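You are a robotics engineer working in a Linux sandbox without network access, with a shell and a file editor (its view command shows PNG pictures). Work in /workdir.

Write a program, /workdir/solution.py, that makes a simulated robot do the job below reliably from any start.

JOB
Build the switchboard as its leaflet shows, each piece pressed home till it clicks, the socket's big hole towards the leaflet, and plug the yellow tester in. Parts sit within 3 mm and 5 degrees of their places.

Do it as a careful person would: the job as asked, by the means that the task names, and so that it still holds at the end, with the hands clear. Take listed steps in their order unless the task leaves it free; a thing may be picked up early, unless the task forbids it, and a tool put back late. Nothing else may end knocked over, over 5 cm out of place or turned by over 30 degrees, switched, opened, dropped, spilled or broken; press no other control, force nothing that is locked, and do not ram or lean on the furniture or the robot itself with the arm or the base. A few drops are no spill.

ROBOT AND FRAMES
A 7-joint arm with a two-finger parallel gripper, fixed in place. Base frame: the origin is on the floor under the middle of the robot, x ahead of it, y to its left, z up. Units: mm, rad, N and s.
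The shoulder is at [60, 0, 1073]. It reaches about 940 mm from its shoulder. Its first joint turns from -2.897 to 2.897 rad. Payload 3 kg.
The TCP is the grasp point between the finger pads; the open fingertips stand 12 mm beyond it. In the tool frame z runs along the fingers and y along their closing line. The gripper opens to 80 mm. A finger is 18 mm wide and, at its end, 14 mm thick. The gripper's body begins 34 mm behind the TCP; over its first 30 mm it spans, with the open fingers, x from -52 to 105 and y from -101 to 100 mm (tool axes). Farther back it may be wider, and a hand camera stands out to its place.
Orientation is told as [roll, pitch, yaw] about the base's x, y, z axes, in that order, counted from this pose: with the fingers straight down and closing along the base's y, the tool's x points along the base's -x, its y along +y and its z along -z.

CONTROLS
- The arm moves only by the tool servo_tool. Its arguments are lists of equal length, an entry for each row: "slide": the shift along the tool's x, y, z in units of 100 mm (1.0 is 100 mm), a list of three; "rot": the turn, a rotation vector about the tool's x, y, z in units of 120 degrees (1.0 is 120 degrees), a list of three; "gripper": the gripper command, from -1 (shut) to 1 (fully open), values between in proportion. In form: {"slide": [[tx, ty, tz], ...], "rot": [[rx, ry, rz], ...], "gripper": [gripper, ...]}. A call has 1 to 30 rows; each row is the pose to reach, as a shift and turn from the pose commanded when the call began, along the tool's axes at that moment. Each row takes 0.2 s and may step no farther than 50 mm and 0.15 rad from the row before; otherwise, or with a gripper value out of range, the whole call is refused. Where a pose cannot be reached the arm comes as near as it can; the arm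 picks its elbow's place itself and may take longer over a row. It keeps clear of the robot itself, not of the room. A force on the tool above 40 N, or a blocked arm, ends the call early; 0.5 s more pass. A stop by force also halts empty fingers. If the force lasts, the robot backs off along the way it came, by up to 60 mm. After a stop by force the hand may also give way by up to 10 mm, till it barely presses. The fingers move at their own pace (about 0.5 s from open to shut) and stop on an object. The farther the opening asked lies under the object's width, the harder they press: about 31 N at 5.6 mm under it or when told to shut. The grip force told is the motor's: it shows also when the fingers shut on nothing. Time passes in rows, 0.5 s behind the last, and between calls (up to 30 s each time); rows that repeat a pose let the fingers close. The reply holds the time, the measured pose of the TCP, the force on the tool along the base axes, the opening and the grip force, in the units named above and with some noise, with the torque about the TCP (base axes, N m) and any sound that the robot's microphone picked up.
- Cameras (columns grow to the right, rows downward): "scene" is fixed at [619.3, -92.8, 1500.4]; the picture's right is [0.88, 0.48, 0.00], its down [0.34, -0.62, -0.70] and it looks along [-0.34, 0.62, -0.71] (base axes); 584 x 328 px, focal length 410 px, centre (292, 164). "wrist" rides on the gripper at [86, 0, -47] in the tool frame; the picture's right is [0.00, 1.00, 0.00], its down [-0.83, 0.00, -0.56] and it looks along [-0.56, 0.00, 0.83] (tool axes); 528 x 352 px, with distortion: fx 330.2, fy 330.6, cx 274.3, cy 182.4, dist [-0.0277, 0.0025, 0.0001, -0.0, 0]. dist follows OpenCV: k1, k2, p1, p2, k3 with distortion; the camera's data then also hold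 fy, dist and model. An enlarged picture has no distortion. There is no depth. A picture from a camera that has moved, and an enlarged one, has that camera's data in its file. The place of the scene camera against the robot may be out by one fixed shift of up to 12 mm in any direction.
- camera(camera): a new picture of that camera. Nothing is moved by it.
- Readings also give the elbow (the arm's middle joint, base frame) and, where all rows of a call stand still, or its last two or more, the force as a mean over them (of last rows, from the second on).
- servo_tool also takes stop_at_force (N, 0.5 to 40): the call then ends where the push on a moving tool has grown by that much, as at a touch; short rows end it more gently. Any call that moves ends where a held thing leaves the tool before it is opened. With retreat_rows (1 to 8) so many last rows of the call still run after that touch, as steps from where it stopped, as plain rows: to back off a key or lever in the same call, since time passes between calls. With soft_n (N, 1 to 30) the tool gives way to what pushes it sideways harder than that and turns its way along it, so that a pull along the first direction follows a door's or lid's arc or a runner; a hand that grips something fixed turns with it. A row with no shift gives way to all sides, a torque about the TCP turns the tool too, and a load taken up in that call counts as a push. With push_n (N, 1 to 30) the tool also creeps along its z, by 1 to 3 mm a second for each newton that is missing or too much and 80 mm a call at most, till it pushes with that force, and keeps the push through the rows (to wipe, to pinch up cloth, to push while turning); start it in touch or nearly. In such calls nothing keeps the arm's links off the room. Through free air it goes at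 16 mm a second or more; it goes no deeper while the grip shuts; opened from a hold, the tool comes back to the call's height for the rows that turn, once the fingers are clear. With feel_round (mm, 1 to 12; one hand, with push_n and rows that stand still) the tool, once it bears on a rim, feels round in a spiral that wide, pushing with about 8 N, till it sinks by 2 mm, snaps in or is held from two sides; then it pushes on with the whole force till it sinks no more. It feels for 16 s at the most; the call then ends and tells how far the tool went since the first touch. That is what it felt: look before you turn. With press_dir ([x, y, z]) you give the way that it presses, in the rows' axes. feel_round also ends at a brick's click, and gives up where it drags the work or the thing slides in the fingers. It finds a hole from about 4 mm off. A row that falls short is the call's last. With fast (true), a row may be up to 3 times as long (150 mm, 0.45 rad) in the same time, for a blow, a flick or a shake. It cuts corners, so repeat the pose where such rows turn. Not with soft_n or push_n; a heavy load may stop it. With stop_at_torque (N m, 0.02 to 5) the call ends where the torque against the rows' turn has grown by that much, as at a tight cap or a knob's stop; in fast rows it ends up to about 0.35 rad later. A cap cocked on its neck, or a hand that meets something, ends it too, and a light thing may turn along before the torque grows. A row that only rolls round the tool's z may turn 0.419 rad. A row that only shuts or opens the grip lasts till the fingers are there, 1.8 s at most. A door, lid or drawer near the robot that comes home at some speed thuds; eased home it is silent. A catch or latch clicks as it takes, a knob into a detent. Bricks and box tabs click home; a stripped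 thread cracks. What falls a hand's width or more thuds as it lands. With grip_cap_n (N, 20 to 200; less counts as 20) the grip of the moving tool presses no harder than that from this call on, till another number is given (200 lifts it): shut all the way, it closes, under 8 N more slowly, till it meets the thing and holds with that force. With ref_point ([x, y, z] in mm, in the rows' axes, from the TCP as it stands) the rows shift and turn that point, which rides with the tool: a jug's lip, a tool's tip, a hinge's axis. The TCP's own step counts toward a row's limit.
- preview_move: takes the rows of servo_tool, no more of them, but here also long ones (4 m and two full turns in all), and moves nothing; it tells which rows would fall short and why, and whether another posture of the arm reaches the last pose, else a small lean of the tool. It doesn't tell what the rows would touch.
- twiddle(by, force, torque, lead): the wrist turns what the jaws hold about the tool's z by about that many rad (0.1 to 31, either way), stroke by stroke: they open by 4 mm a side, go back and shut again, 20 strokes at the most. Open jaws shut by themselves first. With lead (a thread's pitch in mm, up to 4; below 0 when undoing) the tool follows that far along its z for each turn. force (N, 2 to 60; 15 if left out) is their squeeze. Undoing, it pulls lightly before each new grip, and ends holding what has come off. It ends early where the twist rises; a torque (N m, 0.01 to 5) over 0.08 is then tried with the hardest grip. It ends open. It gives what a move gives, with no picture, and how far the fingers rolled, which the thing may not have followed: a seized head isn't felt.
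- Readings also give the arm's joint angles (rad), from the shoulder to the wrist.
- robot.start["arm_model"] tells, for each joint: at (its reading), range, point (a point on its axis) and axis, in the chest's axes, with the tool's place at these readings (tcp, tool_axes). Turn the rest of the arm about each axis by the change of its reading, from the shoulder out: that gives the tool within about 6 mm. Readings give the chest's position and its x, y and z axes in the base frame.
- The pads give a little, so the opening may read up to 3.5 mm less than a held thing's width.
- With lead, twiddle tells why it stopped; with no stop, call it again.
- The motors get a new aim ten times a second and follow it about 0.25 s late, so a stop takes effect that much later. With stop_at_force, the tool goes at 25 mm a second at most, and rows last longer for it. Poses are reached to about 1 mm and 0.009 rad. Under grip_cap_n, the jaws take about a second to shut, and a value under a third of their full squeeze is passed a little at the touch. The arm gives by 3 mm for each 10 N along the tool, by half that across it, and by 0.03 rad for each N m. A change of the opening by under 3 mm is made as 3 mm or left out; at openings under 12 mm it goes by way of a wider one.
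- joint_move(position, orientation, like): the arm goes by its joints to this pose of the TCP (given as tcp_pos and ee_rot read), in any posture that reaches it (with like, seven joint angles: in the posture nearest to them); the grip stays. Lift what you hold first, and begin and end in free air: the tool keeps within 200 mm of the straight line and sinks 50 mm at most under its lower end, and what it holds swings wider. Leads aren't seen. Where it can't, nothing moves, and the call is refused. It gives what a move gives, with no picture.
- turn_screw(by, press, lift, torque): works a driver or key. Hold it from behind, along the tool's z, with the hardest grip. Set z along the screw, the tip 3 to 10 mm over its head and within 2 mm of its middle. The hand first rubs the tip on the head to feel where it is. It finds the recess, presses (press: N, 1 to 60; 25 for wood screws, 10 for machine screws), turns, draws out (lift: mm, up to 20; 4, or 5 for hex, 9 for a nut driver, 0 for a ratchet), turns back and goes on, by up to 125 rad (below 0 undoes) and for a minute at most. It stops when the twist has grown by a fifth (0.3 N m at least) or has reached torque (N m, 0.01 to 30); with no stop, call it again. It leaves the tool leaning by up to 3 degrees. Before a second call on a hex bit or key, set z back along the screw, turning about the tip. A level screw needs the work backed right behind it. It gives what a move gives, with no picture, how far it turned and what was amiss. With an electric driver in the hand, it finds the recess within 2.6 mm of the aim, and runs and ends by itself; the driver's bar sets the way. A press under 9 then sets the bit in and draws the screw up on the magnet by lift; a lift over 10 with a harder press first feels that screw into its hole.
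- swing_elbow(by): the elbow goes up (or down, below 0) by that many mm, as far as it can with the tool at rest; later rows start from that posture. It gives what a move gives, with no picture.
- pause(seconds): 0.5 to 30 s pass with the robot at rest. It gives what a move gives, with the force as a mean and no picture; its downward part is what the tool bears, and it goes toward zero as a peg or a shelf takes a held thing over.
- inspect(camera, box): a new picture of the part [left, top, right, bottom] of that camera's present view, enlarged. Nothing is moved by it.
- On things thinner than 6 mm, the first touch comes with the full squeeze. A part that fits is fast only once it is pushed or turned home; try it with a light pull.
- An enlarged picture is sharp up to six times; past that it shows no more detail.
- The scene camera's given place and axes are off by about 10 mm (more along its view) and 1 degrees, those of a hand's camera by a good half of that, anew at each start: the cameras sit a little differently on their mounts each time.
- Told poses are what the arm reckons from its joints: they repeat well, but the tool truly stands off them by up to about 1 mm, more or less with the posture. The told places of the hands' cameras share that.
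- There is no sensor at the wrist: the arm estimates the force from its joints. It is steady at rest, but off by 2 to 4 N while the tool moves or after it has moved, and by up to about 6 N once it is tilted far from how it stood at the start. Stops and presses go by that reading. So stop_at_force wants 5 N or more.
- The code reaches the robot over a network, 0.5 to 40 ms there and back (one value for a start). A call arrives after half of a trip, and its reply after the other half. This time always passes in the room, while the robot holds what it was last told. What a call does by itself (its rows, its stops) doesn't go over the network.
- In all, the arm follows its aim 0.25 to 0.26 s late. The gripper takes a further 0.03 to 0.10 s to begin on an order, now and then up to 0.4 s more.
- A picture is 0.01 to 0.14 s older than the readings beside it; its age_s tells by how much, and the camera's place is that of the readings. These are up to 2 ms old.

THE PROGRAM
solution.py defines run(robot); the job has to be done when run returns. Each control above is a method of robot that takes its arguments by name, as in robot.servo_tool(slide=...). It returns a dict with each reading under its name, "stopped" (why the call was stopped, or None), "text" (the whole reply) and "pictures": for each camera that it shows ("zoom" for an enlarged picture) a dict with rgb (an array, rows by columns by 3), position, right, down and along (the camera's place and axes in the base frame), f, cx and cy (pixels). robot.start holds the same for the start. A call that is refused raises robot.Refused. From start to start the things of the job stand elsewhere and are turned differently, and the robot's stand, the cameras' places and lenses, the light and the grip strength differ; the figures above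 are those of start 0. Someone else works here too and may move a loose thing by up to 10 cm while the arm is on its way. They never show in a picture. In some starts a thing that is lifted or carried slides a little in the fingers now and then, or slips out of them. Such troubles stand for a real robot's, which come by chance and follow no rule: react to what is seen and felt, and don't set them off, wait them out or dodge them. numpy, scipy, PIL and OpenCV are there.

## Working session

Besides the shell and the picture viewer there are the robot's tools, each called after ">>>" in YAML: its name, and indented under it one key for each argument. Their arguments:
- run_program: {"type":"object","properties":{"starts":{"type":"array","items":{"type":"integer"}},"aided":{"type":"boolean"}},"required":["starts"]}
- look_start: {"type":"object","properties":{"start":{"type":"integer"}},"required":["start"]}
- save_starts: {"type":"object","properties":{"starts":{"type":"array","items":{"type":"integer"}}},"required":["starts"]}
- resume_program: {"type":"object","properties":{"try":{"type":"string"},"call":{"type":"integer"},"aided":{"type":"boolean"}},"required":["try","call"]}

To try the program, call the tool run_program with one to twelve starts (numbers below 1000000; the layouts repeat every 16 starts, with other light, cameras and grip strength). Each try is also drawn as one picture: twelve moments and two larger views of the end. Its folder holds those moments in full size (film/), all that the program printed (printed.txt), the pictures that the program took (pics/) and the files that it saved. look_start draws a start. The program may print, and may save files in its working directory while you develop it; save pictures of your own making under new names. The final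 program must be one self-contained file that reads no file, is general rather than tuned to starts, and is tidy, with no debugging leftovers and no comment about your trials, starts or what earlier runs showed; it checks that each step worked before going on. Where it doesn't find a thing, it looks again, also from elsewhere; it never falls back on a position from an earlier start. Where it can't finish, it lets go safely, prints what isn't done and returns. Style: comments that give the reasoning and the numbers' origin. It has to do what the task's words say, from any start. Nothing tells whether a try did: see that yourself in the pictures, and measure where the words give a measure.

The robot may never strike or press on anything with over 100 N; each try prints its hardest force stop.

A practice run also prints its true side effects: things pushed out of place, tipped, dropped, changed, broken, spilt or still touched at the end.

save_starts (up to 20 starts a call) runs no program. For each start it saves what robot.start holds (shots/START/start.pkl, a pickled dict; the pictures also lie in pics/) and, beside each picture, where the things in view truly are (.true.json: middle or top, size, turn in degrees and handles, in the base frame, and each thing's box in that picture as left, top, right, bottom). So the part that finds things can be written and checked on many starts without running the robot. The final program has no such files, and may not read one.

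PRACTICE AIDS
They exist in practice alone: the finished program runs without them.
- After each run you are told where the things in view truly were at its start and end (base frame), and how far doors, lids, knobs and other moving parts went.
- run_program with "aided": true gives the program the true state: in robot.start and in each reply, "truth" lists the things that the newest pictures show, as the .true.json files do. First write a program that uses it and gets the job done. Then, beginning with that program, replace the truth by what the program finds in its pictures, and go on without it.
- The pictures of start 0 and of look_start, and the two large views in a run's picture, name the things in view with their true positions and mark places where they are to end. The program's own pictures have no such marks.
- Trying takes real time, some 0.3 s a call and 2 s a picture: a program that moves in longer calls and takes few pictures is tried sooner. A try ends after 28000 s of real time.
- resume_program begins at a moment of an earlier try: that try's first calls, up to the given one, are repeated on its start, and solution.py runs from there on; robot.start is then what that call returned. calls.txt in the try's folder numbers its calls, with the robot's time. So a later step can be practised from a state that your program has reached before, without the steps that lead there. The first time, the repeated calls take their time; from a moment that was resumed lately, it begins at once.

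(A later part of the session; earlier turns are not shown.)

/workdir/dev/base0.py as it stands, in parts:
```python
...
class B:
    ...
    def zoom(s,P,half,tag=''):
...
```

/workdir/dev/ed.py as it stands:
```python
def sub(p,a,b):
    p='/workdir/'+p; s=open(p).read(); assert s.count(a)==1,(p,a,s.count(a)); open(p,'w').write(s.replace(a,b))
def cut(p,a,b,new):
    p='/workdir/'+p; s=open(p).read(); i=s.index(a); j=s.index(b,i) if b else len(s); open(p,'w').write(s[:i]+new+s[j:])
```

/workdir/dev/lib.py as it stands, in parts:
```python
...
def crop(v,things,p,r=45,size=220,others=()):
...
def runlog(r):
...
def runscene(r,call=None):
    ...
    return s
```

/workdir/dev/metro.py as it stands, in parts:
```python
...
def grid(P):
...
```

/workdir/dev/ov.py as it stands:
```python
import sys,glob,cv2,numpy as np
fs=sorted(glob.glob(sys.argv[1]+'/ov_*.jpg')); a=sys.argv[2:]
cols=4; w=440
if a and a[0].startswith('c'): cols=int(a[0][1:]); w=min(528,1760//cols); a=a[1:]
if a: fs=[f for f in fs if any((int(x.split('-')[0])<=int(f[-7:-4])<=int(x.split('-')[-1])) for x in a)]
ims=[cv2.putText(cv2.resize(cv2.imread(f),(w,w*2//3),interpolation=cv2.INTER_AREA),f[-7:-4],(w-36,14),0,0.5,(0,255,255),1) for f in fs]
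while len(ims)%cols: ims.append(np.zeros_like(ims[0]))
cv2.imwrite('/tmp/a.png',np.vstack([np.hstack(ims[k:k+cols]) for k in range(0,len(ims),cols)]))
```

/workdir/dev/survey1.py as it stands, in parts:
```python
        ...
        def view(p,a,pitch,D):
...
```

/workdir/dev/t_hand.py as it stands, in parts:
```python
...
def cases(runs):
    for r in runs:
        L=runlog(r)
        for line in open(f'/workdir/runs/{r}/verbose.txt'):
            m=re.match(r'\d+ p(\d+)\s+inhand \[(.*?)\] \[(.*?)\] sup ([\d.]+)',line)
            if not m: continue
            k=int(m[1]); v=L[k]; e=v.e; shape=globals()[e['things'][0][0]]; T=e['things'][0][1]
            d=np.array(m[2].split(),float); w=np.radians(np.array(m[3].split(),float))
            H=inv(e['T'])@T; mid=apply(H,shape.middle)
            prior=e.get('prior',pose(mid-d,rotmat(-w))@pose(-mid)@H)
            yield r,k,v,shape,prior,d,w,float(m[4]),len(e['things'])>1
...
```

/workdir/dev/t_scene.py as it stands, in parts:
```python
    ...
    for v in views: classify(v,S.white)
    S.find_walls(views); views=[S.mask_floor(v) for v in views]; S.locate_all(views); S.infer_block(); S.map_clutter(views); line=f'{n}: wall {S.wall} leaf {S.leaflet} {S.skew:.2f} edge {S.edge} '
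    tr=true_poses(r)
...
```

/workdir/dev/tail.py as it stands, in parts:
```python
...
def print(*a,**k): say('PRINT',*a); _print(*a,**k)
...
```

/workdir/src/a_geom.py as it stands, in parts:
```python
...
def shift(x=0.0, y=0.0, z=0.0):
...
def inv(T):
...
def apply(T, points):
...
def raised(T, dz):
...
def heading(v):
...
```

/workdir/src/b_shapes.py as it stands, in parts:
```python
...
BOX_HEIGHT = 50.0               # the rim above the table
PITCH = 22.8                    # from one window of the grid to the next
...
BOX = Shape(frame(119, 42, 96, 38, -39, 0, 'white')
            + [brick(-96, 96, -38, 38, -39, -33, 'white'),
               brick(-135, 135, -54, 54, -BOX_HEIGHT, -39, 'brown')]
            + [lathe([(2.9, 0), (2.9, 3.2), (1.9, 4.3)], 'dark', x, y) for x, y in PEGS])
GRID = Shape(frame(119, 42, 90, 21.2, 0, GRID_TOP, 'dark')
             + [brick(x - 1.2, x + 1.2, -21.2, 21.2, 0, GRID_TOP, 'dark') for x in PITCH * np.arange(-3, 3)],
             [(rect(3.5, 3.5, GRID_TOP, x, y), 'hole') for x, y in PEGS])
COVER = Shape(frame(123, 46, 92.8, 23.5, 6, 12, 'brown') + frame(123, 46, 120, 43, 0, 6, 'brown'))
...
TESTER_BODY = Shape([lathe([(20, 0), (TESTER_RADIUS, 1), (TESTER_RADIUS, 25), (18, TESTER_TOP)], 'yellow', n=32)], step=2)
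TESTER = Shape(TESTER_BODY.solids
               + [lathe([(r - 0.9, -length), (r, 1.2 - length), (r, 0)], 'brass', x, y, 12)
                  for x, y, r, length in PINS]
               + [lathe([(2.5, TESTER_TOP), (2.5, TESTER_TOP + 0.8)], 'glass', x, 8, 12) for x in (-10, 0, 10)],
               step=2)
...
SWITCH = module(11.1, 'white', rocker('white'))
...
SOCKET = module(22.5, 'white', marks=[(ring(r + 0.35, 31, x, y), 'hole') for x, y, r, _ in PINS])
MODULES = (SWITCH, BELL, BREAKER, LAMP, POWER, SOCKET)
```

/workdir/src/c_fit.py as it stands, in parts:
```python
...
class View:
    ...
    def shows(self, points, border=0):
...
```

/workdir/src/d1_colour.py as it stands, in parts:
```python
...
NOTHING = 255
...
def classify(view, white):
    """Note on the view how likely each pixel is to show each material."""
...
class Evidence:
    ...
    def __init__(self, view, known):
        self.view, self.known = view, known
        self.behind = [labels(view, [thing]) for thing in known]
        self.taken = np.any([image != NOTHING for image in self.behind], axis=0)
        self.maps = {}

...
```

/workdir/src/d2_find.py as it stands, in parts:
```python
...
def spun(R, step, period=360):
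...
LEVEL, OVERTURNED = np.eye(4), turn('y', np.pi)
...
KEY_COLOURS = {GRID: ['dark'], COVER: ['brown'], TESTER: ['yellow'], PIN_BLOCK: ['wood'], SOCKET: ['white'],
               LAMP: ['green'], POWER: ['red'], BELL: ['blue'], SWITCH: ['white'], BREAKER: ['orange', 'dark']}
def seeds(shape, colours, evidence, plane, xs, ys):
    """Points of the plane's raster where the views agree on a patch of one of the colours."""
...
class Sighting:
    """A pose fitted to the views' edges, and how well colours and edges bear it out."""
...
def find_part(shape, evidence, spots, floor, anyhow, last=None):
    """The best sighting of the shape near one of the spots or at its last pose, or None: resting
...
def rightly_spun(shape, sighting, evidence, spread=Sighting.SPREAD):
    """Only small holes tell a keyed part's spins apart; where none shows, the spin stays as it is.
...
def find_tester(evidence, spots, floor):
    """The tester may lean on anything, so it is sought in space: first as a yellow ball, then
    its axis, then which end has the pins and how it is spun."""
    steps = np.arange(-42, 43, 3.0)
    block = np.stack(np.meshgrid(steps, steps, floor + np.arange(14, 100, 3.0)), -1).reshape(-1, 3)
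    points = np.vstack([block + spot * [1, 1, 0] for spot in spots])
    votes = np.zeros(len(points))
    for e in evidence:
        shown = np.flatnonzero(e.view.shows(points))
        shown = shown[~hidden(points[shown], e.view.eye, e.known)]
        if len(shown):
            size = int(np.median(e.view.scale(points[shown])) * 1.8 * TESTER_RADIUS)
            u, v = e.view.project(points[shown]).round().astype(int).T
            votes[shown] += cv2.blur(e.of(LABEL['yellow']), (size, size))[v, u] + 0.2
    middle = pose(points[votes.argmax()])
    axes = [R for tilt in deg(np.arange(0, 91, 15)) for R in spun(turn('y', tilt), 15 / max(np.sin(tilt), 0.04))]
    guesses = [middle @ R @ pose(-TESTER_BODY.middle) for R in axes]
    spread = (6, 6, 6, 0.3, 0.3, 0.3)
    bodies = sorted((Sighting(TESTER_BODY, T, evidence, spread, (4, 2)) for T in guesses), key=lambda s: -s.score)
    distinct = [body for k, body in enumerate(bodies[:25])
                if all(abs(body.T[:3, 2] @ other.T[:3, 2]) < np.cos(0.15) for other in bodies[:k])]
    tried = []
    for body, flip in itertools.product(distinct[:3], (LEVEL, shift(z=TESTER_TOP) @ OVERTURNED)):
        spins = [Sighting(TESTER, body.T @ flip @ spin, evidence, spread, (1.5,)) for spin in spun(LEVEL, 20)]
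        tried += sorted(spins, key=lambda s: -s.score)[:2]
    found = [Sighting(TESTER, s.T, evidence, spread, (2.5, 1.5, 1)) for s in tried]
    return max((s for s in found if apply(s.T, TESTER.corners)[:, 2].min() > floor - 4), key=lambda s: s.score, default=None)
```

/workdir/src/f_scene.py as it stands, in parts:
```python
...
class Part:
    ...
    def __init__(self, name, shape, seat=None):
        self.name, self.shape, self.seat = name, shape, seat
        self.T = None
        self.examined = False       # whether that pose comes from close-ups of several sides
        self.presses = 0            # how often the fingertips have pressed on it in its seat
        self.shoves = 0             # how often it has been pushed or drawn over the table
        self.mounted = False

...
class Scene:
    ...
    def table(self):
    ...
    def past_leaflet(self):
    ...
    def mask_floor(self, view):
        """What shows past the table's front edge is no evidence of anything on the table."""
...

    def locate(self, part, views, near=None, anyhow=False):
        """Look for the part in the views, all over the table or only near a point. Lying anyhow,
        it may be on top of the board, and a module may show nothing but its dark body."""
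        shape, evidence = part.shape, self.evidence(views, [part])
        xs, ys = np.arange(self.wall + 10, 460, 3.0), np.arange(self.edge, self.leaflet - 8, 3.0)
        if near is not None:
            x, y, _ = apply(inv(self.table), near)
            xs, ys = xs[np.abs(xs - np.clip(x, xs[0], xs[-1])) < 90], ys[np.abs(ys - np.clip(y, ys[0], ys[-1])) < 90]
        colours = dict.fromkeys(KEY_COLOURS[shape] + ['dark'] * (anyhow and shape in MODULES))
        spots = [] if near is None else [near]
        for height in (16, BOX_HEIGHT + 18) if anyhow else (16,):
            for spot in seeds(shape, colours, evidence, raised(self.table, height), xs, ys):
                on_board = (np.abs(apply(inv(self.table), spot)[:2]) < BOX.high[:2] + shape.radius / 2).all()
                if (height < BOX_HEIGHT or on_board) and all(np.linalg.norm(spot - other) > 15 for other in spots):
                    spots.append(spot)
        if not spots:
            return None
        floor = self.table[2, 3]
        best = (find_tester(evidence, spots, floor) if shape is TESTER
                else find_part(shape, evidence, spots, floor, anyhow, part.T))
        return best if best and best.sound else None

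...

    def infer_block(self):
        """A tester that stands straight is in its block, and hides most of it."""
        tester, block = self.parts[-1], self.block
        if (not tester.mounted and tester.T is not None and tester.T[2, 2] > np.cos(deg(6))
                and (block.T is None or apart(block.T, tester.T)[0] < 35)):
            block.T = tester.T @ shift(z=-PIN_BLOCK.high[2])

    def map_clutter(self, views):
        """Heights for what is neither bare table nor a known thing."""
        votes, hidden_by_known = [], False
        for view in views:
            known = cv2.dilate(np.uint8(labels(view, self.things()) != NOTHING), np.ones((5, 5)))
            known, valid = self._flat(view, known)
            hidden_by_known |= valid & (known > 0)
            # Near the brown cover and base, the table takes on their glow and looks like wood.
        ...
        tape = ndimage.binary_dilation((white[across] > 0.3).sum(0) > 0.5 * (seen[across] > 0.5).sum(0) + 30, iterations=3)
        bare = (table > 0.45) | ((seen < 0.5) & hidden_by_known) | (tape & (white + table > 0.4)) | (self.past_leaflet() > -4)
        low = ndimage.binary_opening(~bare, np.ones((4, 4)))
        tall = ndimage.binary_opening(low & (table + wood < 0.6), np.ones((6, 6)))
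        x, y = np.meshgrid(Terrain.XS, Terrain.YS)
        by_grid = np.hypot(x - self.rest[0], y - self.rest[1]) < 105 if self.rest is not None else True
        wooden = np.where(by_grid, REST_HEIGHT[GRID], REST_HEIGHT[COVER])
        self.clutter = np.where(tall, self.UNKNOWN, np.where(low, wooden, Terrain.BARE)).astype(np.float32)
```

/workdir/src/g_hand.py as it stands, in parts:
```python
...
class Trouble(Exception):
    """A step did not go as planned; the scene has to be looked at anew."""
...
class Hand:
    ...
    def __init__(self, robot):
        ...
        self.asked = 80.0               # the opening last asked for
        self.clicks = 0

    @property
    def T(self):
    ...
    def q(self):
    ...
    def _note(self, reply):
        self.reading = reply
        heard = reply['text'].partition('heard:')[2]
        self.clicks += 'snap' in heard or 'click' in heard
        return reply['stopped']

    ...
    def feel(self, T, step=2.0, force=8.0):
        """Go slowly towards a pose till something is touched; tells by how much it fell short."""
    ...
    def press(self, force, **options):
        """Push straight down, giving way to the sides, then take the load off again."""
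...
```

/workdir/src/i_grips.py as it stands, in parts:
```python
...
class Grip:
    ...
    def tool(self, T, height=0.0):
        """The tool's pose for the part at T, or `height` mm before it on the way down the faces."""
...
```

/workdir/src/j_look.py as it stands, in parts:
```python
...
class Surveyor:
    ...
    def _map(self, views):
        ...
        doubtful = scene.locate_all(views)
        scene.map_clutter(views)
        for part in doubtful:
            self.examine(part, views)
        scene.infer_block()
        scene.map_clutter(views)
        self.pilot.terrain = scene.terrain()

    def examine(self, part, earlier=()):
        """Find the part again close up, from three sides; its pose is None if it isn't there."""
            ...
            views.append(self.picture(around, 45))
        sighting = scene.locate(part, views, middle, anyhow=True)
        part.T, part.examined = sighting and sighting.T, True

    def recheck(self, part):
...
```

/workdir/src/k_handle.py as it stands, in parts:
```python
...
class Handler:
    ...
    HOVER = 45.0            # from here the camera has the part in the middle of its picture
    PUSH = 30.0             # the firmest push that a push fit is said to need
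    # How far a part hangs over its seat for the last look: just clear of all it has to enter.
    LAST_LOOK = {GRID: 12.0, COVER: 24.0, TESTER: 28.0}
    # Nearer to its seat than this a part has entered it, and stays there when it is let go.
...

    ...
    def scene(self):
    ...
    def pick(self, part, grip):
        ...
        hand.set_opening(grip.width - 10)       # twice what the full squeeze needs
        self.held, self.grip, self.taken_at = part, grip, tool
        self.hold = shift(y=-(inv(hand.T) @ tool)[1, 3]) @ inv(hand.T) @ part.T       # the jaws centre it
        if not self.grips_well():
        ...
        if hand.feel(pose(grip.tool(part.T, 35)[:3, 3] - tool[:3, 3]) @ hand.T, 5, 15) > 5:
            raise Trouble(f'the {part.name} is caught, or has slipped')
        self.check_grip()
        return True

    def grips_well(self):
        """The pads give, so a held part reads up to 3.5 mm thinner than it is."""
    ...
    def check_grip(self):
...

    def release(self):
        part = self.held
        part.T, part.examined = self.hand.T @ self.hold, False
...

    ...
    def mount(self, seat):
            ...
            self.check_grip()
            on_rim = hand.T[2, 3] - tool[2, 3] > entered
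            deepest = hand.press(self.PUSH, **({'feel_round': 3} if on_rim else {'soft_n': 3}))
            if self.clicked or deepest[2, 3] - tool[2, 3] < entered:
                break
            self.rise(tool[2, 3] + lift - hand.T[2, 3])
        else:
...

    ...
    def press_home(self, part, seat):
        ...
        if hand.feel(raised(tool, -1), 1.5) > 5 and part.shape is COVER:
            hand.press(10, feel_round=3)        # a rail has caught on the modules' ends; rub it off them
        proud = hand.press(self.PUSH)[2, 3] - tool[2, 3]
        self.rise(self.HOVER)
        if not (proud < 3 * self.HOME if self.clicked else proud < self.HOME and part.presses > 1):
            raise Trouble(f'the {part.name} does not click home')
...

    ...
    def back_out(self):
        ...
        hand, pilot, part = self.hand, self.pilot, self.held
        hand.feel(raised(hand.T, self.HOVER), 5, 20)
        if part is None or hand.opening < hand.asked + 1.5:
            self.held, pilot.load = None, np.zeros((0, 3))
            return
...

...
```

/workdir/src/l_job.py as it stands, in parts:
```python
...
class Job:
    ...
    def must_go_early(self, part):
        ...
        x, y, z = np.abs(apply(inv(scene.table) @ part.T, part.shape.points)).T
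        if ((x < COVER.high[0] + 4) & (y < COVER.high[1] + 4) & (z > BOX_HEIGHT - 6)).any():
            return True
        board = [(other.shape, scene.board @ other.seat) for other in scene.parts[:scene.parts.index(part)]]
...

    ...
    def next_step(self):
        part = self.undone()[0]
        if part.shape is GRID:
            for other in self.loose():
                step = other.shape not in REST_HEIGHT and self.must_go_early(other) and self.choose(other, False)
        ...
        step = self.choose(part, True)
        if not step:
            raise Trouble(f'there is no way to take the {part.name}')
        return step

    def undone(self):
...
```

```bash
cd /workdir; python dev/ov.py runs/018_start34 c2 96-97; python - <<'E'
import cv2,numpy as np,glob
a=cv2.imread('/tmp/a.png')
fs=sorted(glob.glob('/workdir/runs/018_start34/pics/*zoom.png'))[-2:]
print(fs)
b=np.hstack([cv2.resize(cv2.imread(f),(528,352)) for f in fs])
cv2.imwrite('/tmp/a.png',cv2.resize(np.vstack([a,b]),None,fx=1.4,fy=1.4))
E
```

```text
['/workdir/runs/018_start34/pics/848_zoom.png', '/workdir/runs/018_start34/pics/859_zoom.png']
```

View /tmp/a.png

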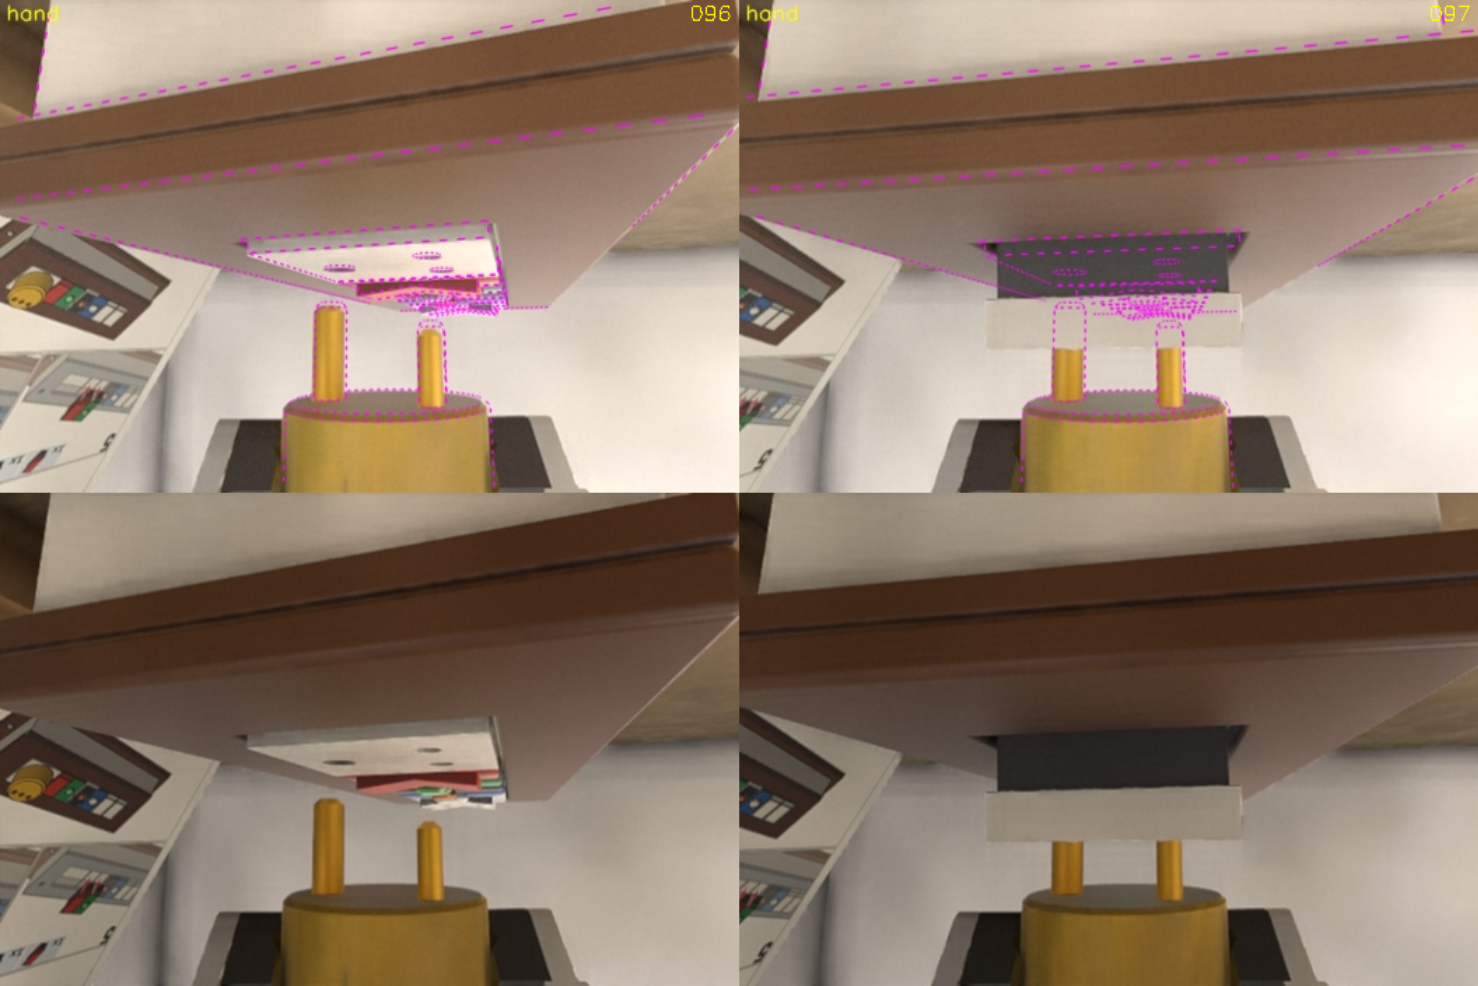

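```bash
cd /workdir; python - <<'E'
import glob
for f in sorted(glob.glob('runs/0[12]*/verbose.txt')):
    L=open(f).read().split('\n'); k=[i for i,l in enumerate(L) if 'PICK tester' in l]
    for i in k:
        blk=[]
        for l in L[i+1:]:
            if '--- state' in l or 'BACKOUT' in l: break
            blk.append(l)
        if any('MOUNT' in l for l in blk):
            print(f[5:-12],L[i].split('tester')[1]); [print('      ',l.split(' ',2)[2][:120]) for l in blk if any(w in l for w in ('inhand','feel','press','HEARD','PRINT'))]
E
sed -n '/^def run/,$p' runs/018_start34/solution.py | head -0; grep -n -i -A14 'truly\|side effect' runs/018_start34/printed.txt | head -30
```

```text
017_start46  [ 104. -167.   21.] tilt 89 x w42 l50 d14 o56
        inhand [ 1.4 -0.  -0.8] [ 0.  -2.1  0.3] sup 0.74 [-0.7 -0.3  0.5] 0.66
        feel short [ 1.   0.2 16.4] STOP
        HEARD  snap
        press ['feel_round'] [  2.6  -0.1 -14.2] z 34.5 clicks 10
        press [] [ 0.3  0.  -0.3] z 55.4 clicks 10
018_start34  [  47. -158.   23.] tilt 90 y w42 l46 d14 o56
        inhand [-0.2 -0.  -0.5] [ 5.6 -0.   5.7] sup 0.81 [-0.4  1.2  0.1] 0.64
        feel short [ 0.1 -1.  20.6] STOP
        HEARD  pop
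        press ['feel_round'] [-0.6 -1.8 -6.3] z 44.8 clicks 9
        inhand [-0.  -0.  -0.3] [ 0.1 -0.1  0.1] sup 0.75 [-0.4  1.   0.1] 0.29
        feel short [ 0.2 -1.1 24.3] STOP
        HEARD  snap, snap
        press ['feel_round'] [ -1.   -1.7 -23.6] z 31.1 clicks 10
        press [] [ 0.5  0.  -0.2] z 55.0 clicks 10
018_start36  [82. 95. 26.] tilt 0 x w42 l0 d16 o56
        inhand [0.4 0.  0.5] [-0.2 -0.5 -1.1] sup 0.78 [0.5 0.1 0.2] 0.69
        feel short [ 0.3 -0.1 22.9] STOP
        HEARD  snap
        press ['feel_round'] [ -1.8  -1.3 -20. ] z 38.4 clicks 10
        press [] [ 0.3  0.  -0.1] z 55.1 clicks 10
018_start37  [82. 75. 26.] tilt 6 x w42 l7 d16 o56
        inhand [ 3.3 -0.1 -1.5] [ -0.6  -1.3 -12.3] sup 0.63 [0.3 0.1 0.4] 0.62
        feel short [ 0.5 -0.9 27.1] STOP
        press ['feel_round'] [ 2.6  2.1 -0.8] z 59.9 clicks 9
        inhand [ 0.2 -0.   0.6] [-0.5 -0.2  1.2] sup 0.52 [ 0.5 -0.2  0.6] 0.61
        feel short [ 0.1 -0.3 25.8] STOP
        press ['feel_round'] [-2.5  1.8 -0.5] z 59.7 clicks 9
        inhand [-0.1 -0.   0.6] [ 0.3 -0.3  1.2] sup 0.55 [ 0.7 -0.2  0.6] 0.59
        feel short [-0.7 -0.3 24.8] STOP
        press ['feel_round'] [-2.9  2.  -0.4] z 59.4 clicks 9
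       PRINT Looking again: the tester does not go in
018_start37  [ 141. -187.   25.] tilt 90 y w42 l50 d14 o56
        inhand [-0.1 -0.  -0. ] [-1.   0.  -0.3] sup 0.76 [-0.7 -1.2  0.2] 0.29
        feel short [ 0.3  1.5 22.5] STOP
        press ['feel_round'] [ 2.7  2.9 -5.3] z 48.4 clicks 9
        inhand [ 0.1 -0.   0.3] [-0.1 -0.2 -0. ] sup 0.77 [-0.2 -0.5  0.5] 0.31
        feel short [-0.8  1.5 17.5] STOP
        press ['feel_round'] [ 2.4  0.4 -0.2] z 49.1 clicks 9
        inhand [ 0.1 -0.   0.5] [ 0.2 -0.3  0.1] sup 0.71 [ 0.2 -0.8  0.7] 0.37
        feel short [-0.7  1.2 16.8] STOP
        press ['feel_round'] [ 1.5  1.9 -0.3] z 49.0 clicks 9
       PRINT Looking again: the tester does not go in
018_start37  [ 128. -187.   22.] tilt 89 y w42 l46 d14 o56
        inhand [ 0.  -0.   0.3] [ 1.7 -0.2  0.7] sup 0.66 [ 0.6 -0.1  0.1] 0.32
        feel short [ 0.4  0.2 23.6] STOP
        HEARD  snap
        press ['feel_round'] [ -1.7   0.5 -20.7] z 34.7 clicks 10
        press [] [ 0.8  0.4 -0.3] z 56.8 clicks 10
018_start39  [ 150. -136.   22.] tilt 89 y w42 l50 d14 o56
        inhand [-0.1  0.   0. ] [-0.2 -0.2 -0.6] sup 0.75 [0.4 0.4 0.5] 0.70
        feel short [-0.2 -0.3 11.8] STOP
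        HEARD  snap
        press ['soft_n'] [ -0.5  -0.5 -10.1] z 33.4 clicks 10
        press [] [ 0.2 -0.4 -0.6] z 56.0 clicks 10
018_start40  [  95. -163.   20.] tilt 89 y w42 l46 d14 o56
        inhand [0.  0.  0.4] [-1.5  0.1 -1. ] sup 0.81 [0.8 0.3 0.4] 0.66
        feel short [ 0.1 -0.8 14.8] STOP
        HEARD  snap
        press ['feel_round'] [  0.   -0.5 -13.8] z 32.1 clicks 10
        press [] [ 0.6  0.3 -0.1] z 54.3 clicks 10
021_start35  [136. 128.  22.] tilt 27 x w42 l40 d16 o56
        inhand [0.3 0.  0.1] [ 0.4  0.  -1. ] sup 0.81 [-0.6  0.6 -0.1] 0.66
        feel short [ 1.  -0.5 15.7] STOP
        HEARD  snap
        press ['feel_round'] [  0.7   0.1 -11.9] z 40.6 clicks 10
        press [] [ 0.4 -0.4 -0.2] z 55.1 clicks 10
021_start38  [  75. -161.   22.] tilt 90 x w42 l50 d14 o56
        inhand [ 0.1 -0.  -0.1] [0.5 0.2 0.5] sup 0.65 [ 0.3 -0.1 -0.2] 0.64
        feel short [-0.7 -0.2 20.8] STOP
        press ['feel_round'] [ -0.8  -0.9 -18.4] z 32.5 clicks 9
        HEARD  snap
        feel short [0.3 1.1 3.1] STOP
        press [] [ 0.8  0.2 -1.4] z 54.9 clicks 10
021_start41  [ 216. -158.   23.] tilt 90 y w42 l50 d14 o56
        inhand [-0.2  0.  -0.1] [ 1.7 -0.   2.4] sup 0.83 [0.4 0.7 0.2] 0.71
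        feel short [-0.2 -1.8 21. ] STOP
        HEARD  snap
        press ['feel_round'] [  0.2  -0.8 -19.7] z 32.7 clicks 10
        press [] [ 0.4  0.1 -0.1] z 55.1 clicks 10
021_start42  [  12. -182.   24.] tilt 93 y w42 l50 d14 o56
        inhand [-1.6  0.   1.1] [ 0.9 -0.2  0.4] sup 0.71 [ 0.2  0.3 -0.1] 0.39
        feel short [-0.1 -0.7 22.8] STOP
        HEARD  snap
        press ['feel_round'] [ -0.5  -0.4 -19.4] z 34.3 clicks 10
        press [] [ 0.5  0.2 -0.2] z 55.2 clicks 10
021_start43  [-117.   69.   22.] tilt 15 x w42 l7 d16 o56
        HEARD  pop
        inhand [ 0.  -0.   0.2] [ 0.3 -0.1 -0.5] sup 0.82 [-0.5 -0.1  0.2] 0.43
        feel short [ 1.   0.6 16.9] STOP
        HEARD  snap
        press ['feel_round'] [  1.    1.  -14.3] z 37.9 clicks 10
        press [] [ 0.5  0.4 -0.2] z 55.1 clicks 10
```

```bash
cd /workdir; cp -r src /tmp/src_021; dev/e <<'E'
from ed import *
# --- sounds
sub('src/g_hand.py',"""        self.clicks = 0

""","""        self.clicks = 0                 # catches heard to take, less those heard to come off again

""")
sub('src/g_hand.py',"""        heard = reply['text'].partition('heard:')[2]
        self.clicks += 'snap' in heard or 'click' in heard
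""","""        heard = reply['text'].partition('heard:')[2].partition('\\n')[0]
        self.clicks += heard.count('snap') + heard.count('click') - heard.count('pop')
""")
sub('src/k_handle.py',"""            raise Trouble(f'the {part.name} is caught, or has slipped')
        self.check_grip()
        return True
""","""            raise Trouble(f'the {part.name} is caught, or has slipped')
        self.check_grip()
        self.check_board()
        return True
""")
sub('src/k_handle.py',"""    def release(self):
""","""    def check_board(self):
        \"\"\"If something was heard to come off, it is the part mounted last: that one stands out most.\"\"\"
        mounted = [part for part in self.scene.parts if part.mounted]
        if mounted and self.hand.clicks < self.claimed:
            mounted[-1].mounted, mounted[-1].presses, self.claimed = False, 0, self.hand.clicks
            raise Trouble(f'the {mounted[-1].name} has come off again')

    def release(self):
""")
sub('src/k_handle.py',"""            on_rim = hand.T[2, 3] - tool[2, 3] > entered
            deepest = hand.press(self.PUSH, **({'feel_round': 3} if on_rim else {'soft_n': 3}))
            if self.clicked or deepest[2, 3] - tool[2, 3] < entered:
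                break
""","""            # The firm push gives way to the sides: a stiff one could wedge the part and lever its seat out.
            touch = hand.T[2, 3]
            deepest = hand.press(self.RUB, feel_round=3)[2, 3] if touch - tool[2, 3] > entered else -np.inf
            if deepest < touch - 2 and not self.clicked:
                deepest = hand.press(self.PUSH, soft_n=3)[2, 3]
            if self.clicked or deepest - tool[2, 3] < entered:
                break
""")
sub('src/k_handle.py',"""    PUSH = 30.0             # the firmest push that a push fit is said to need
""","""    PUSH = 30.0             # the firmest push that a push fit is said to need
    RUB = 10.0              # just over the 8 N with which the hand feels round for a hole
""")
sub('src/k_handle.py',"hand.press(10, feel_round=3)        # a rail","hand.press(self.RUB, feel_round=3)      # a rail")
sub('src/k_handle.py',"if not (proud < 3 * self.HOME if self.clicked else proud < self.HOME and part.presses > 1):",
  "if not (proud < 3 * self.HOME if self.clicked else -2 * self.HOME < proud < self.HOME and part.presses > 1):")
sub('src/k_handle.py',"""        hand.feel(raised(hand.T, self.HOVER), 5, 20)
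        if part is None or hand.opening < hand.asked + 1.5:
""","""        if part is not None:
            part.T = hand.T @ self.hold         # if it has slipped out, it fell from here
        hand.feel(raised(hand.T, self.HOVER), 5, 20)
        if part is None or hand.opening < hand.asked + 1.5:
""")
# --- job
sub('src/l_job.py',"""        if ((x < COVER.high[0] + 4) & (y < COVER.high[1] + 4) & (z > BOX_HEIGHT - 6)).any():
""","""        # The tester is lifted last, and would catch under the cover's overhang from any height.
        if ((x < COVER.high[0] + 4) & (y < COVER.high[1] + 4) & ((z > BOX_HEIGHT - 6) | (part.shape is TESTER))).any():
""")
sub('src/l_job.py',"""        part = self.undone()[0]
        if part.shape is GRID:
""","""        self.handler.check_board()
        part = self.undone()[0]
        if part.shape in (GRID, COVER):
""")
sub('src/l_job.py',"""        if not step:
            raise Trouble(f'there is no way to take the {part.name}')
        return step
""","""        if not step and part.examined:
            raise Trouble(f'there is no way to take the {part.name}')
        return step or (lambda: self.eyes.recheck(part))
""")
E
grep -n "whereabouts\|\.T = \|\.T, " src/f_scene.py src/j_look.py | head -40
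```

```text
src/f_scene.py:11:        self.T = None
src/f_scene.py:19:        return apply(self.T, self.shape.middle)
src/f_scene.py:135:            last, part.T, part.examined = part.T, None, False
src/f_scene.py:139:                part.T = sighting.T if sighting.sure else None
src/f_scene.py:144:                part.T = sighting and sighting.T
src/f_scene.py:150:                part.T = sighting and sighting.T
src/f_scene.py:159:                and (block.T is None or apart(block.T, tester.T)[0] < 35)):
src/f_scene.py:160:            block.T = tester.T @ shift(z=-PIN_BLOCK.high[2])
src/j_look.py:87:            fit = Fit(BOX, raised(fit.T, higher), (20, 20, 0.02, 0.002, 0.002, 0.1), start=fit.T)
src/j_look.py:90:        scene.board, scene.white = fit.T, box_white(views, fit.T)
src/j_look.py:128:        part.T, part.examined = sighting and sighting.T, True
src/j_look.py:137:        view = self.picture(apply(part.T, part.shape.corners), 15)
src/j_look.py:139:        sighting = max((Sighting(part.shape, part.T, evidence, spread, start=pose(offset) @ part.T)
src/j_look.py:144:        found = sighting.sound and sighting.support > (0.35 if part.examined else 0.58) and alike(sighting.T, part.T)
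src/j_look.py:146:            part.T = sighting.T
```

```bash
cd /workdir; dev/e <<'E'
from ed import *
sub('src/k_handle.py',"""        if part is not None:
            part.T = hand.T @ self.hold         # if it has slipped out, it fell from here
        hand.feel(raised(hand.T, self.HOVER), 5, 20)
        if part is None or hand.opening < hand.asked + 1.5:
            self.held, pilot.load = None, np.zeros((0, 3))
            return
""","""        hand.feel(raised(hand.T, self.HOVER), 5, 20)
        if part is None:
            return
        if hand.opening < hand.asked + 1.5:     # the jaws have shut on nothing
            part.lost_at, self.held, pilot.load = hand.T[:3, 3], None, np.zeros((0, 3))
            return
""")
sub('src/k_handle.py',"        self.held, self.grip, self.taken_at = part, grip, tool\n","        self.held, self.grip, self.taken_at, part.lost_at = part, grip, tool, None\n")
sub('src/f_scene.py',"""        self.presses = 0 ""","""        self.lost_at = None         # where it slipped out of the fingers, till it is taken up again
        self.presses = 0 """)
cut('src/f_scene.py','    def locate(self','    def infer_block','''    def locate(self, part, views, near=None, anyhow=False, within=90.0):
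        """Look for the part in the views, all over the table or only near a point. Lying anyhow,
        it may be on top of the board, and a module may show nothing but its dark body."""
        shape, evidence = part.shape, self.evidence(views, [part])
        xs, ys = np.arange(self.wall + 10, 460, 3.0), np.arange(self.edge + 10, self.leaflet - 8, 3.0)
        if near is not None:
            xs, ys = (axis[np.abs(axis - np.clip(middle, axis[0], axis[-1])) < within]
                      for axis, middle in zip((xs, ys), apply(inv(self.table), near)))
        colours = dict.fromkeys(KEY_COLOURS[shape] + ['dark'] * (anyhow and shape in MODULES))
        spots = [] if part.T is None else [part.middle]
        for height in (16, BOX_HEIGHT + 18) if anyhow else (16,):
            for spot in seeds(shape, colours, evidence, raised(self.table, height), xs, ys):
                on_board = (np.abs(apply(inv(self.table), spot)[:2]) < BOX.high[:2] + shape.radius / 2).all()
                if (height < BOX_HEIGHT or on_board) and all(np.linalg.norm(spot - other) > 15 for other in spots):
                    spots.append(spot)
        if not spots:
            return None
        floor = self.table[2, 3]
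        best = (find_tester(evidence, spots, floor) if shape is TESTER
                else find_part(shape, evidence, spots, floor, anyhow, part.T))
        return best if best and best.sound and self.possible(apply(best.T, shape.middle)) else None

    def possible(self, middle):
        """Whether a part can have its middle there: on the table, and not shut in under the grid."""
        x, y, z = apply(inv(self.board), middle)
        shut_in = self.parts[0].mounted and abs(x) < GRID.high[0] and abs(y) < GRID.high[1] and z < -6
        return y > self.edge + 10 and not shut_in

    def in_window(self, part, views):
        """A module that has fallen into one of the free windows, or None. The box behind it is
        white too, so only edges count; in an empty window they give a support under 0.5."""
        if part.shape not in MODULES or not self.parts[0].mounted:
            return None
        evidence, spread = self.evidence(views, [part]), (1, 1, 1.5, 0.04, 0.04, 0.04)
        windows = [self.board @ shift(x) @ part.seat for x in np.arange(0, 3.6 * PITCH - part.seat[0, 3], PITCH)]
        best = max((Sighting(part.shape, T, evidence, spread, (2, 1)) for T in windows), key=lambda s: s.support)
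        return rightly_spun(part.shape, best, evidence, spread) if best.sound and best.support > 0.55 else None

    def locate_all(self, views):
        """Place all loose parts; gives those that want a closer look.

        Most are where they were last seen, or lie flat. Big and strongly coloured parts come
        first: what they explain can't be taken for another.
        """
        loose = sorted((part for part in self.parts + [self.block] if not part.mounted),
                       key=lambda part: list(KEY_COLOURS).index(part.shape))
        for part in loose:
            last, part.T, part.examined = part.T, None, False
            if last is not None and part.shape is not TESTER:       # that one looks the same when it has rolled
                evidence = self.evidence(views)
                sighting = rightly_spun(part.shape, Sighting(part.shape, last, evidence), evidence)
                sighting = sighting if sighting.sure else self.in_window(part, views)
                part.T = sighting and sighting.T
        doubtful = []
        for part in loose:
            if part.T is None:
                sighting = self.locate(part, views) if part.lost_at is None else None
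                part.T = sighting and sighting.T
                if part is not self.block and (part.shape is TESTER or not (sighting and sighting.sure)):
                    doubtful.append(part)
        for part in doubtful:
            if part.shape is not TESTER or part.T is None:
                # What slips out of the fingers mostly stays within 20 cm.
                sighting = (part.lost_at is not None and self.locate(part, views, part.lost_at, True, 200)
                            or self.locate(part, views, anyhow=True))
                part.T = sighting and sighting.T
        if self.rest is None and self.parts[0].T is not None:
            self.rest = apply(inv(self.table), self.parts[0].middle)
        return [part for part in doubtful if part.T is not None]

''')
sub('src/f_scene.py','''    def map_clutter(self, views):
        """Heights for what is neither bare table nor a known thing."""
''','''    def find_clutter(self, views):
        """Heights for what is neither bare table nor a known thing; what no view shows stays as it was."""
''')
sub('src/f_scene.py',"""        bare = (table > 0.45) | ((seen < 0.5) & hidden_by_known) | (tape & (white + table > 0.4)) | (self.past_leaflet() > -4)
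        low = ndimage.binary_opening(~bare, np.ones((4, 4)))
        tall = ndimage.binary_opening(low & (table + wood < 0.6), np.ones((6, 6)))
""","""        bare = ((table > 0.45) | (tape & (white + table > 0.4)) | (self.past_leaflet() > -4)
                | ((seen < 0.5) & (hidden_by_known | (self.clutter < 0))))
        low = ndimage.binary_opening(~bare, np.ones((4, 4)))
        tall = low & np.where(seen < 0.5, self.clutter >= self.UNKNOWN, table + wood < 0.6)
        tall = ndimage.binary_opening(tall, np.ones((6, 6)))
""")
sub('src/f_scene.py',"        self.clutter = np.where(tall, self.UNKNOWN,","        return np.where(tall, self.UNKNOWN,")
sub('src/j_look.py',"""        scene.map_clutter(views)
        for part in doubtful:
            self.examine(part, views)
        scene.infer_block()
        scene.map_clutter(views)
""","""        scene.clutter = scene.find_clutter(views)
        for part in doubtful:
            self.examine(part, views)
        scene.infer_block()
        scene.clutter = scene.find_clutter(views)
""")
sub('src/j_look.py',"""        sighting = scene.locate(part, views, middle, anyhow=True)
        part.T, part.examined = sighting and sighting.T, True
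""","""        sighting = scene.in_window(part, views) or scene.locate(part, views, middle, anyhow=True)
        part.T, part.examined = sighting and sighting.T, True
        scene.clutter = np.minimum(scene.clutter, scene.find_clutter(views))       # they may show more bare table
""")
sub('src/d1_colour.py',"""        self.taken = np.any(""","""        for image, (_, T) in zip(self.behind[1:], known[1:]):
            if T[2, 3] > known[0][1][2, 3] - 3:     # the first thing is the box; what lies on its rim hides it
                self.behind[0][image != NOTHING] = NOTHING
        self.taken = np.any(""")
sub('dev/t_scene.py',"S.map_clutter(views)","S.clutter=S.find_clutter(views)")
sub('dev/lib.py',"    return s\n","    return s\n")
E
grep -n "map_clutter" -r src dev/*.py; cat > dev/t_drop2.py <<'E'
from lib import *
import time
r=sys.argv[1]; L=runlog(r)
def d(S,p): 
    if p.T is None: return None
    T=inv(S.table)@p.T; return apply(T,p.shape.middle).round(1),int(np.degrees(heading(T[:3,0]))),int(np.degrees(np.arccos(T[2,2].clip(-1,1))))
for spec in sys.argv[2:]:
    call,a,b,c,k,*at=map(int,spec.split(','))
    S=runscene(r,call); S.board=raised(S.board,0.5*(r<'019')); views=[S.mask_floor(classify(v,S.white)) for v in L[a:c+1]]; p=S.parts[k]; t0=time.time()
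    p.lost_at=apply(S.table,(*at,100)) if at else p.middle
    dbt=S.locate_all(views[:b-a+1]); print(spec,d(S,p),[q.name for q in dbt],[q.name for q in S.parts if q.T is None],round(time.time()-t0),flush=True)
    if c>b and p.T is not None:
        s=S.in_window(p,views) or S.locate(p,views,p.middle,True); p.T=s and s.T; print('   close',d(S,p),s and (round(s.support,2),round(s.share,2)),round(time.time()-t0))
E
cd dev; python t_drop2.py 021_start32 696,98,103,103,7,68,0 696,107,112,112,7,68,0 696,116,121,121,7,68,0 184,29,34,34,1
```

```text
696,98,103,103,7,68,0 (array([388. , 123.2,  18.8]), -61, 89) ['tester', 'socket'] [] 27
696,107,112,112,7,68,0 (array([68.4,  0.2, 51.2]), 0, 0) ['tester'] [] 5
696,116,121,121,7,68,0 (array([68.5,  0.3, 51.2]), 0, 0) ['tester'] [] 5
184,29,34,34,1 (array([-109.4, -227.6,   15.5]), -149, 0) ['first light switch'] ['tester'] 13
```

```bash
cd /workdir; dev/e <<'E'
from lib import *
r='021_start32'; L=runlog(r)
for a,b in ((98,103),(107,112),(116,121),(128,133)):
    S=runscene(r,696); views=[S.mask_floor(classify(v,S.white)) for v in L[a:b+1]]; p=S.parts[7]
    ev=S.evidence(views,[p]); spread=(1, 1, 1.5, 0.04, 0.04, 0.04)
    for R in spun(LEVEL,90):
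        s=Sighting(SOCKET,S.board@p.seat@R,ev,spread,(2,1)); print(a,round(s.support,2),round(s.share,2),(inv(S.board)@s.T)[:3,3],end=' | ')
    print()
# empty windows
for call,a,b,k in ((184,29,34,1),(244,37,42,2),(244,37,42,7),(244,37,42,4)):
    S=runscene(r,call); views=[S.mask_floor(classify(v,S.white)) for v in L[a:b+1]]; p=S.parts[k]
    ev=S.evidence(views,[p])
    ss=[Sighting(p.shape,S.board@shift(x)@p.seat,ev,spread,(2,1)) for x in np.arange(0, 3.6 * PITCH - p.seat[0, 3], PITCH)]
    print(p.name,[(round(s.support,2),round(s.share,2)) for s in ss])
S=runscene(r,184); views=[S.mask_floor(classify(v,S.white)) for v in L[29:35]]; p=S.parts[9]; T0=p.T; p.T=None
ev=S.evidence(views,[p]); xs, ys = np.arange(S.wall + 10, 460, 3.0), np.arange(S.edge + 10, S.leaflet - 8, 3.0)
sp=list(seeds(TESTER,['yellow'],ev,raised(S.table,16),xs,ys)); print(apply(inv(S.table),np.array(sp)))
s=find_tester(ev,sp,S.table[2,3]); print(s and (s.support,s.share,apply(inv(S.table)@s.T,TESTER.middle)))
print([e.view.shows(apply(T0,TESTER.middle)) for e in ev])
E
```

```text
98 0.39 0.01 [ 68.739  -0.231 -14.591] | 98 0.32 -0.08 [ 68.525  -0.174 -15.087] | 98 0.3 -0.12 [ 68.29   -0.142 -15.397] | 98 0.33 -0.09 [ 68.589  -0.255 -14.987] | 
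107 0.58 -0.02 [ 68.413  -0.01  -14.379] | 107 0.5 -0.12 [ 68.437  -0.025 -14.391] | 107 0.48 -0.15 [ 68.478  -0.029 -14.387] | 107 0.5 -0.11 [ 68.499  -0.044 -14.413] | 
116 0.56 -0.03 [ 68.671   0.124 -14.379] | 116 0.49 -0.14 [ 68.674   0.065 -14.432] | 116 0.45 -0.17 [ 68.677   0.08  -14.438] | 116 0.49 -0.13 [ 68.673   0.09  -14.424] | 
128 0.53 0.02 [ 69.445  -0.432 -15.774] | 128 0.46 -0.09 [ 69.437  -0.443 -15.766] | 128 0.43 -0.13 [ 69.409  -0.446 -15.76 ] | 128 0.45 -0.1 [ 69.395  -0.454 -15.76 ] | 
first light switch [(np.float64(0.23), np.float64(-0.68)), (np.float64(0.24), np.float64(-0.77)), (np.float64(0.28), np.float64(-0.68)), (np.float64(0.34), np.float64(-0.66)), (np.float64(0.28), np.float64(-0.64)), (np.float64(0.28), np.float64(-0.58)), (np.float64(0.17), np.float64(-0.69)), (np.float64(0.19), np.float64(-0.68))]
second light switch [(np.float64(0.24), np.float64(-0.88)), (np.float64(0.37), np.float64(-0.81)), (np.float64(0.4), np.float64(-0.75)), (np.float64(0.44), np.float64(-0.66)), (np.float64(0.3), np.float64(-0.68)), (np.float64(0.19), np.float64(-0.76)), (np.float64(0.14), np.float64(-0.72))]
socket [(np.float64(0.27), np.float64(-0.73))]
circuit breaker [(np.float64(0.43), np.float64(-0.02)), (np.float64(0.4), np.float64(-0.08)), (np.float64(0.36), np.float64(-0.02)), (np.float64(0.23), np.float64(0.18)), (np.float64(0.18), np.float64(0.19))]
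[[ 124.449 -218.467   16.   ]]
None
[np.False_, np.False_, np.True_, np.True_, np.False_, np.False_]
```

```bash
cd /workdir; dev/e <<'E'
from lib import *
import re
r='021_start32'; L=runlog(r)
S=runscene(r,184); views=[S.mask_floor(classify(v,S.white)) for v in L[29:35]]; p=S.parts[9]; T0=p.T; p.T=None
evidence=S.evidence(views,[p]); floor=S.table[2,3]; spots=[apply(S.table,(124.449,-218.467,16.))]
src=open('/workdir/src/d2_find.py').read(); body=src[src.index('    steps = np.arange(-42'):src.index('    return max((s for s in found if')]
exec('if 1:\n'+body)
print(apply(inv(S.table),middle[:3,3]))
for s in bodies[:4]: print('body',s.support,s.share,apply(inv(S.table)@s.T,TESTER_BODY.middle),s.T[2,2])
for s in found: print(round(s.support,2),round(s.share,2),apply(inv(S.table)@s.T,TESTER_BODY.middle),round(s.T[2,2],2),apply(s.T, TESTER.corners)[:, 2].min()-floor)
ims=[crop(v,[(TESTER,found[0].T)],spots[0],60,300) for v in views[2:4]]
cv2.imwrite('/tmp/a.png',np.hstack(ims)[...,::-1])
# empty windows in other runs
for r in ('017_start46','018_start40','018_start33','018_start37','021_start35','021_start38','021_start41','021_start42','018_start34','018_start39','018_start36','021_start43'):
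    V=open(f'/workdir/runs/{r}/verbose.txt').read().split('\n')
    for i,l in enumerate(V):
        if 'BACKOUT' in l and any('MAP' in x for x in V[i:i+8]):
            call,pic=map(int,re.match(r'(\d+) p(\d+)',l).groups()); S=runscene(r,call)
            if not S.parts[0].mounted or S.parts[7].mounted: continue
            views=[S.mask_floor(classify(v,S.white)) for v in runlog(r)[pic+1:pic+7]]
            k=min(j for j in range(10) if not S.parts[j].mounted); out=[]
            for shape,xs in ((SWITCH,[(j-1-3.5)*PITCH for j in range(k,9)]),(SOCKET,[3*PITCH])):
                ev=S.evidence(views,[S.parts[k]])
                out+=['%.2f/%.2f'%(s.support,s.share) for s in [Sighting(shape,S.board@shift(x,0,-16.7),ev,(1, 1, 1.5, 0.04, 0.04, 0.04),(2,1)) for x in xs]]
            print(r,call,*out)
E
```

```text
[ 126.59  -212.111   14.839]
body 0.18818015116179182 0.6282945055530572 [ 128.068 -213.851   14.9  ] 0.6222374965824773
body 0.17477186634739295 0.5978318763824733 [ 127.246 -213.484   12.173] 0.6885410850547472
body 0.1777859392023602 0.6432455473399118 [ 128.346 -214.246   12.991] 0.05306073694687231
body 0.16194459312990123 0.6410307073968577 [ 126.472 -214.575   13.569] 0.479414637989458
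0.18 0.43 [ 128.391 -214.037   14.839] 0.61 -17.96073955791519
0.18 0.44 [ 128.556 -213.821   14.597] 0.63 -15.940771798310152
0.15 0.55 [ 127.076 -214.635   16.359] -0.62 -7.768518730521919
0.15 0.53 [ 127.147 -214.788   14.721] -0.62 -9.378317353574175
0.18 0.36 [ 127.53  -213.81    11.588] 0.71 -23.77556823895293
0.16 0.41 [ 127.577 -213.961   11.762] 0.7 -19.30228165591177
0.14 0.54 [ 127.432 -214.531   11.003] -0.67 -12.758360159526092
0.15 0.52 [ 127.628 -214.671   10.718] -0.66 -13.098095954048176
0.19 0.57 [ 128.036 -215.425   14.204] 0.04 -8.189650912880552
0.16 0.59 [ 127.945 -215.264   13.602] 0.03 -8.635559524793507
0.21 0.45 [ 128.57  -215.74    11.889] -0.1 -10.879056494563656
0.19 0.42 [ 128.563 -215.832   11.098] -0.06 -11.399519143612338
017_start46 191 0.31/-0.74 0.37/-0.46 0.36/-0.37 0.34/-0.29 0.19/-0.31 0.15/-0.39 0.25/-0.36
017_start46 349 0.31/-0.67 0.35/-0.43 0.38/-0.31 0.23/-0.38 0.14/-0.43 0.28/-0.41
017_start46 426 0.30/-0.76 0.33/-0.40 0.34/-0.39 0.23/-0.39 0.16/-0.50 0.22/-0.45
017_start46 480 0.37/-0.68 0.31/-0.34 0.29/-0.39 0.21/-0.56 0.20/-0.38 0.31/-0.54
018_start40 477 0.21/-0.85 0.19/-0.60 0.26/-0.76
018_start33 347 0.34/-0.03 0.27/-0.86 0.33/-0.73 0.34/-0.66 0.34/-0.65 0.22/-0.71 0.20/-0.70 0.13/-0.73 0.16/-0.74
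018_start33 381 0.35/-0.04 0.28/-0.74 0.28/-0.81 0.26/-0.59 0.38/-0.58 0.29/-0.61 0.25/-0.57 0.18/-0.71 0.20/-0.76
018_start33 537 0.34/-0.03 0.30/-0.86 0.24/-0.78 0.29/-0.70 0.31/-0.70 0.20/-0.74 0.21/-0.72 0.14/-0.70 0.16/-0.74
018_start33 587 0.33/-0.02 0.26/-0.73 0.27/-0.79 0.32/-0.56 0.24/-0.55 0.32/-0.57 0.31/-0.58 0.19/-0.73 0.21/-0.73
018_start33 638 0.38/-0.02 0.40/-0.87 0.38/-0.68 0.31/-0.64 0.33/-0.55 0.27/-0.64 0.20/-0.66 0.14/-0.53 0.18/-0.70
018_start33 674 0.34/0.02 0.30/-0.81 0.26/-0.68 0.38/-0.54 0.46/-0.56 0.43/-0.64 0.33/-0.69 0.13/-0.81 0.15/-0.73
018_start33 725 0.37/-0.06 0.30/-0.70 0.26/-0.67 0.25/-0.65 0.25/-0.65 0.26/-0.68 0.18/-0.65 0.14/-0.66 0.20/-0.78
018_start37 377 0.31/-0.60 0.19/-0.54 0.14/-0.47 0.25/-0.53
018_start34 441 0.26/-0.69 0.14/-0.66 0.16/-0.54 0.26/-0.61
018_start34 516 0.12/-0.80 0.17/-0.63 0.28/-0.73
018_start39 301 0.31/-0.92 0.35/-0.82 0.35/-0.71 0.30/-0.62 0.26/-0.58 0.18/-0.59 0.15/-0.50 0.21/-0.58
018_start39 359 0.28/-0.82 0.24/-0.79 0.20/-0.75 0.26/-0.56 0.27/-0.54 0.18/-0.59 0.12/-0.50 0.22/-0.60
018_start36 127 0.13/-0.74 0.33/-0.62 0.32/-0.49 0.33/-0.45 0.34/-0.40 0.30/-0.34 0.17/-0.50 0.14/-0.47 0.21/-0.49
```

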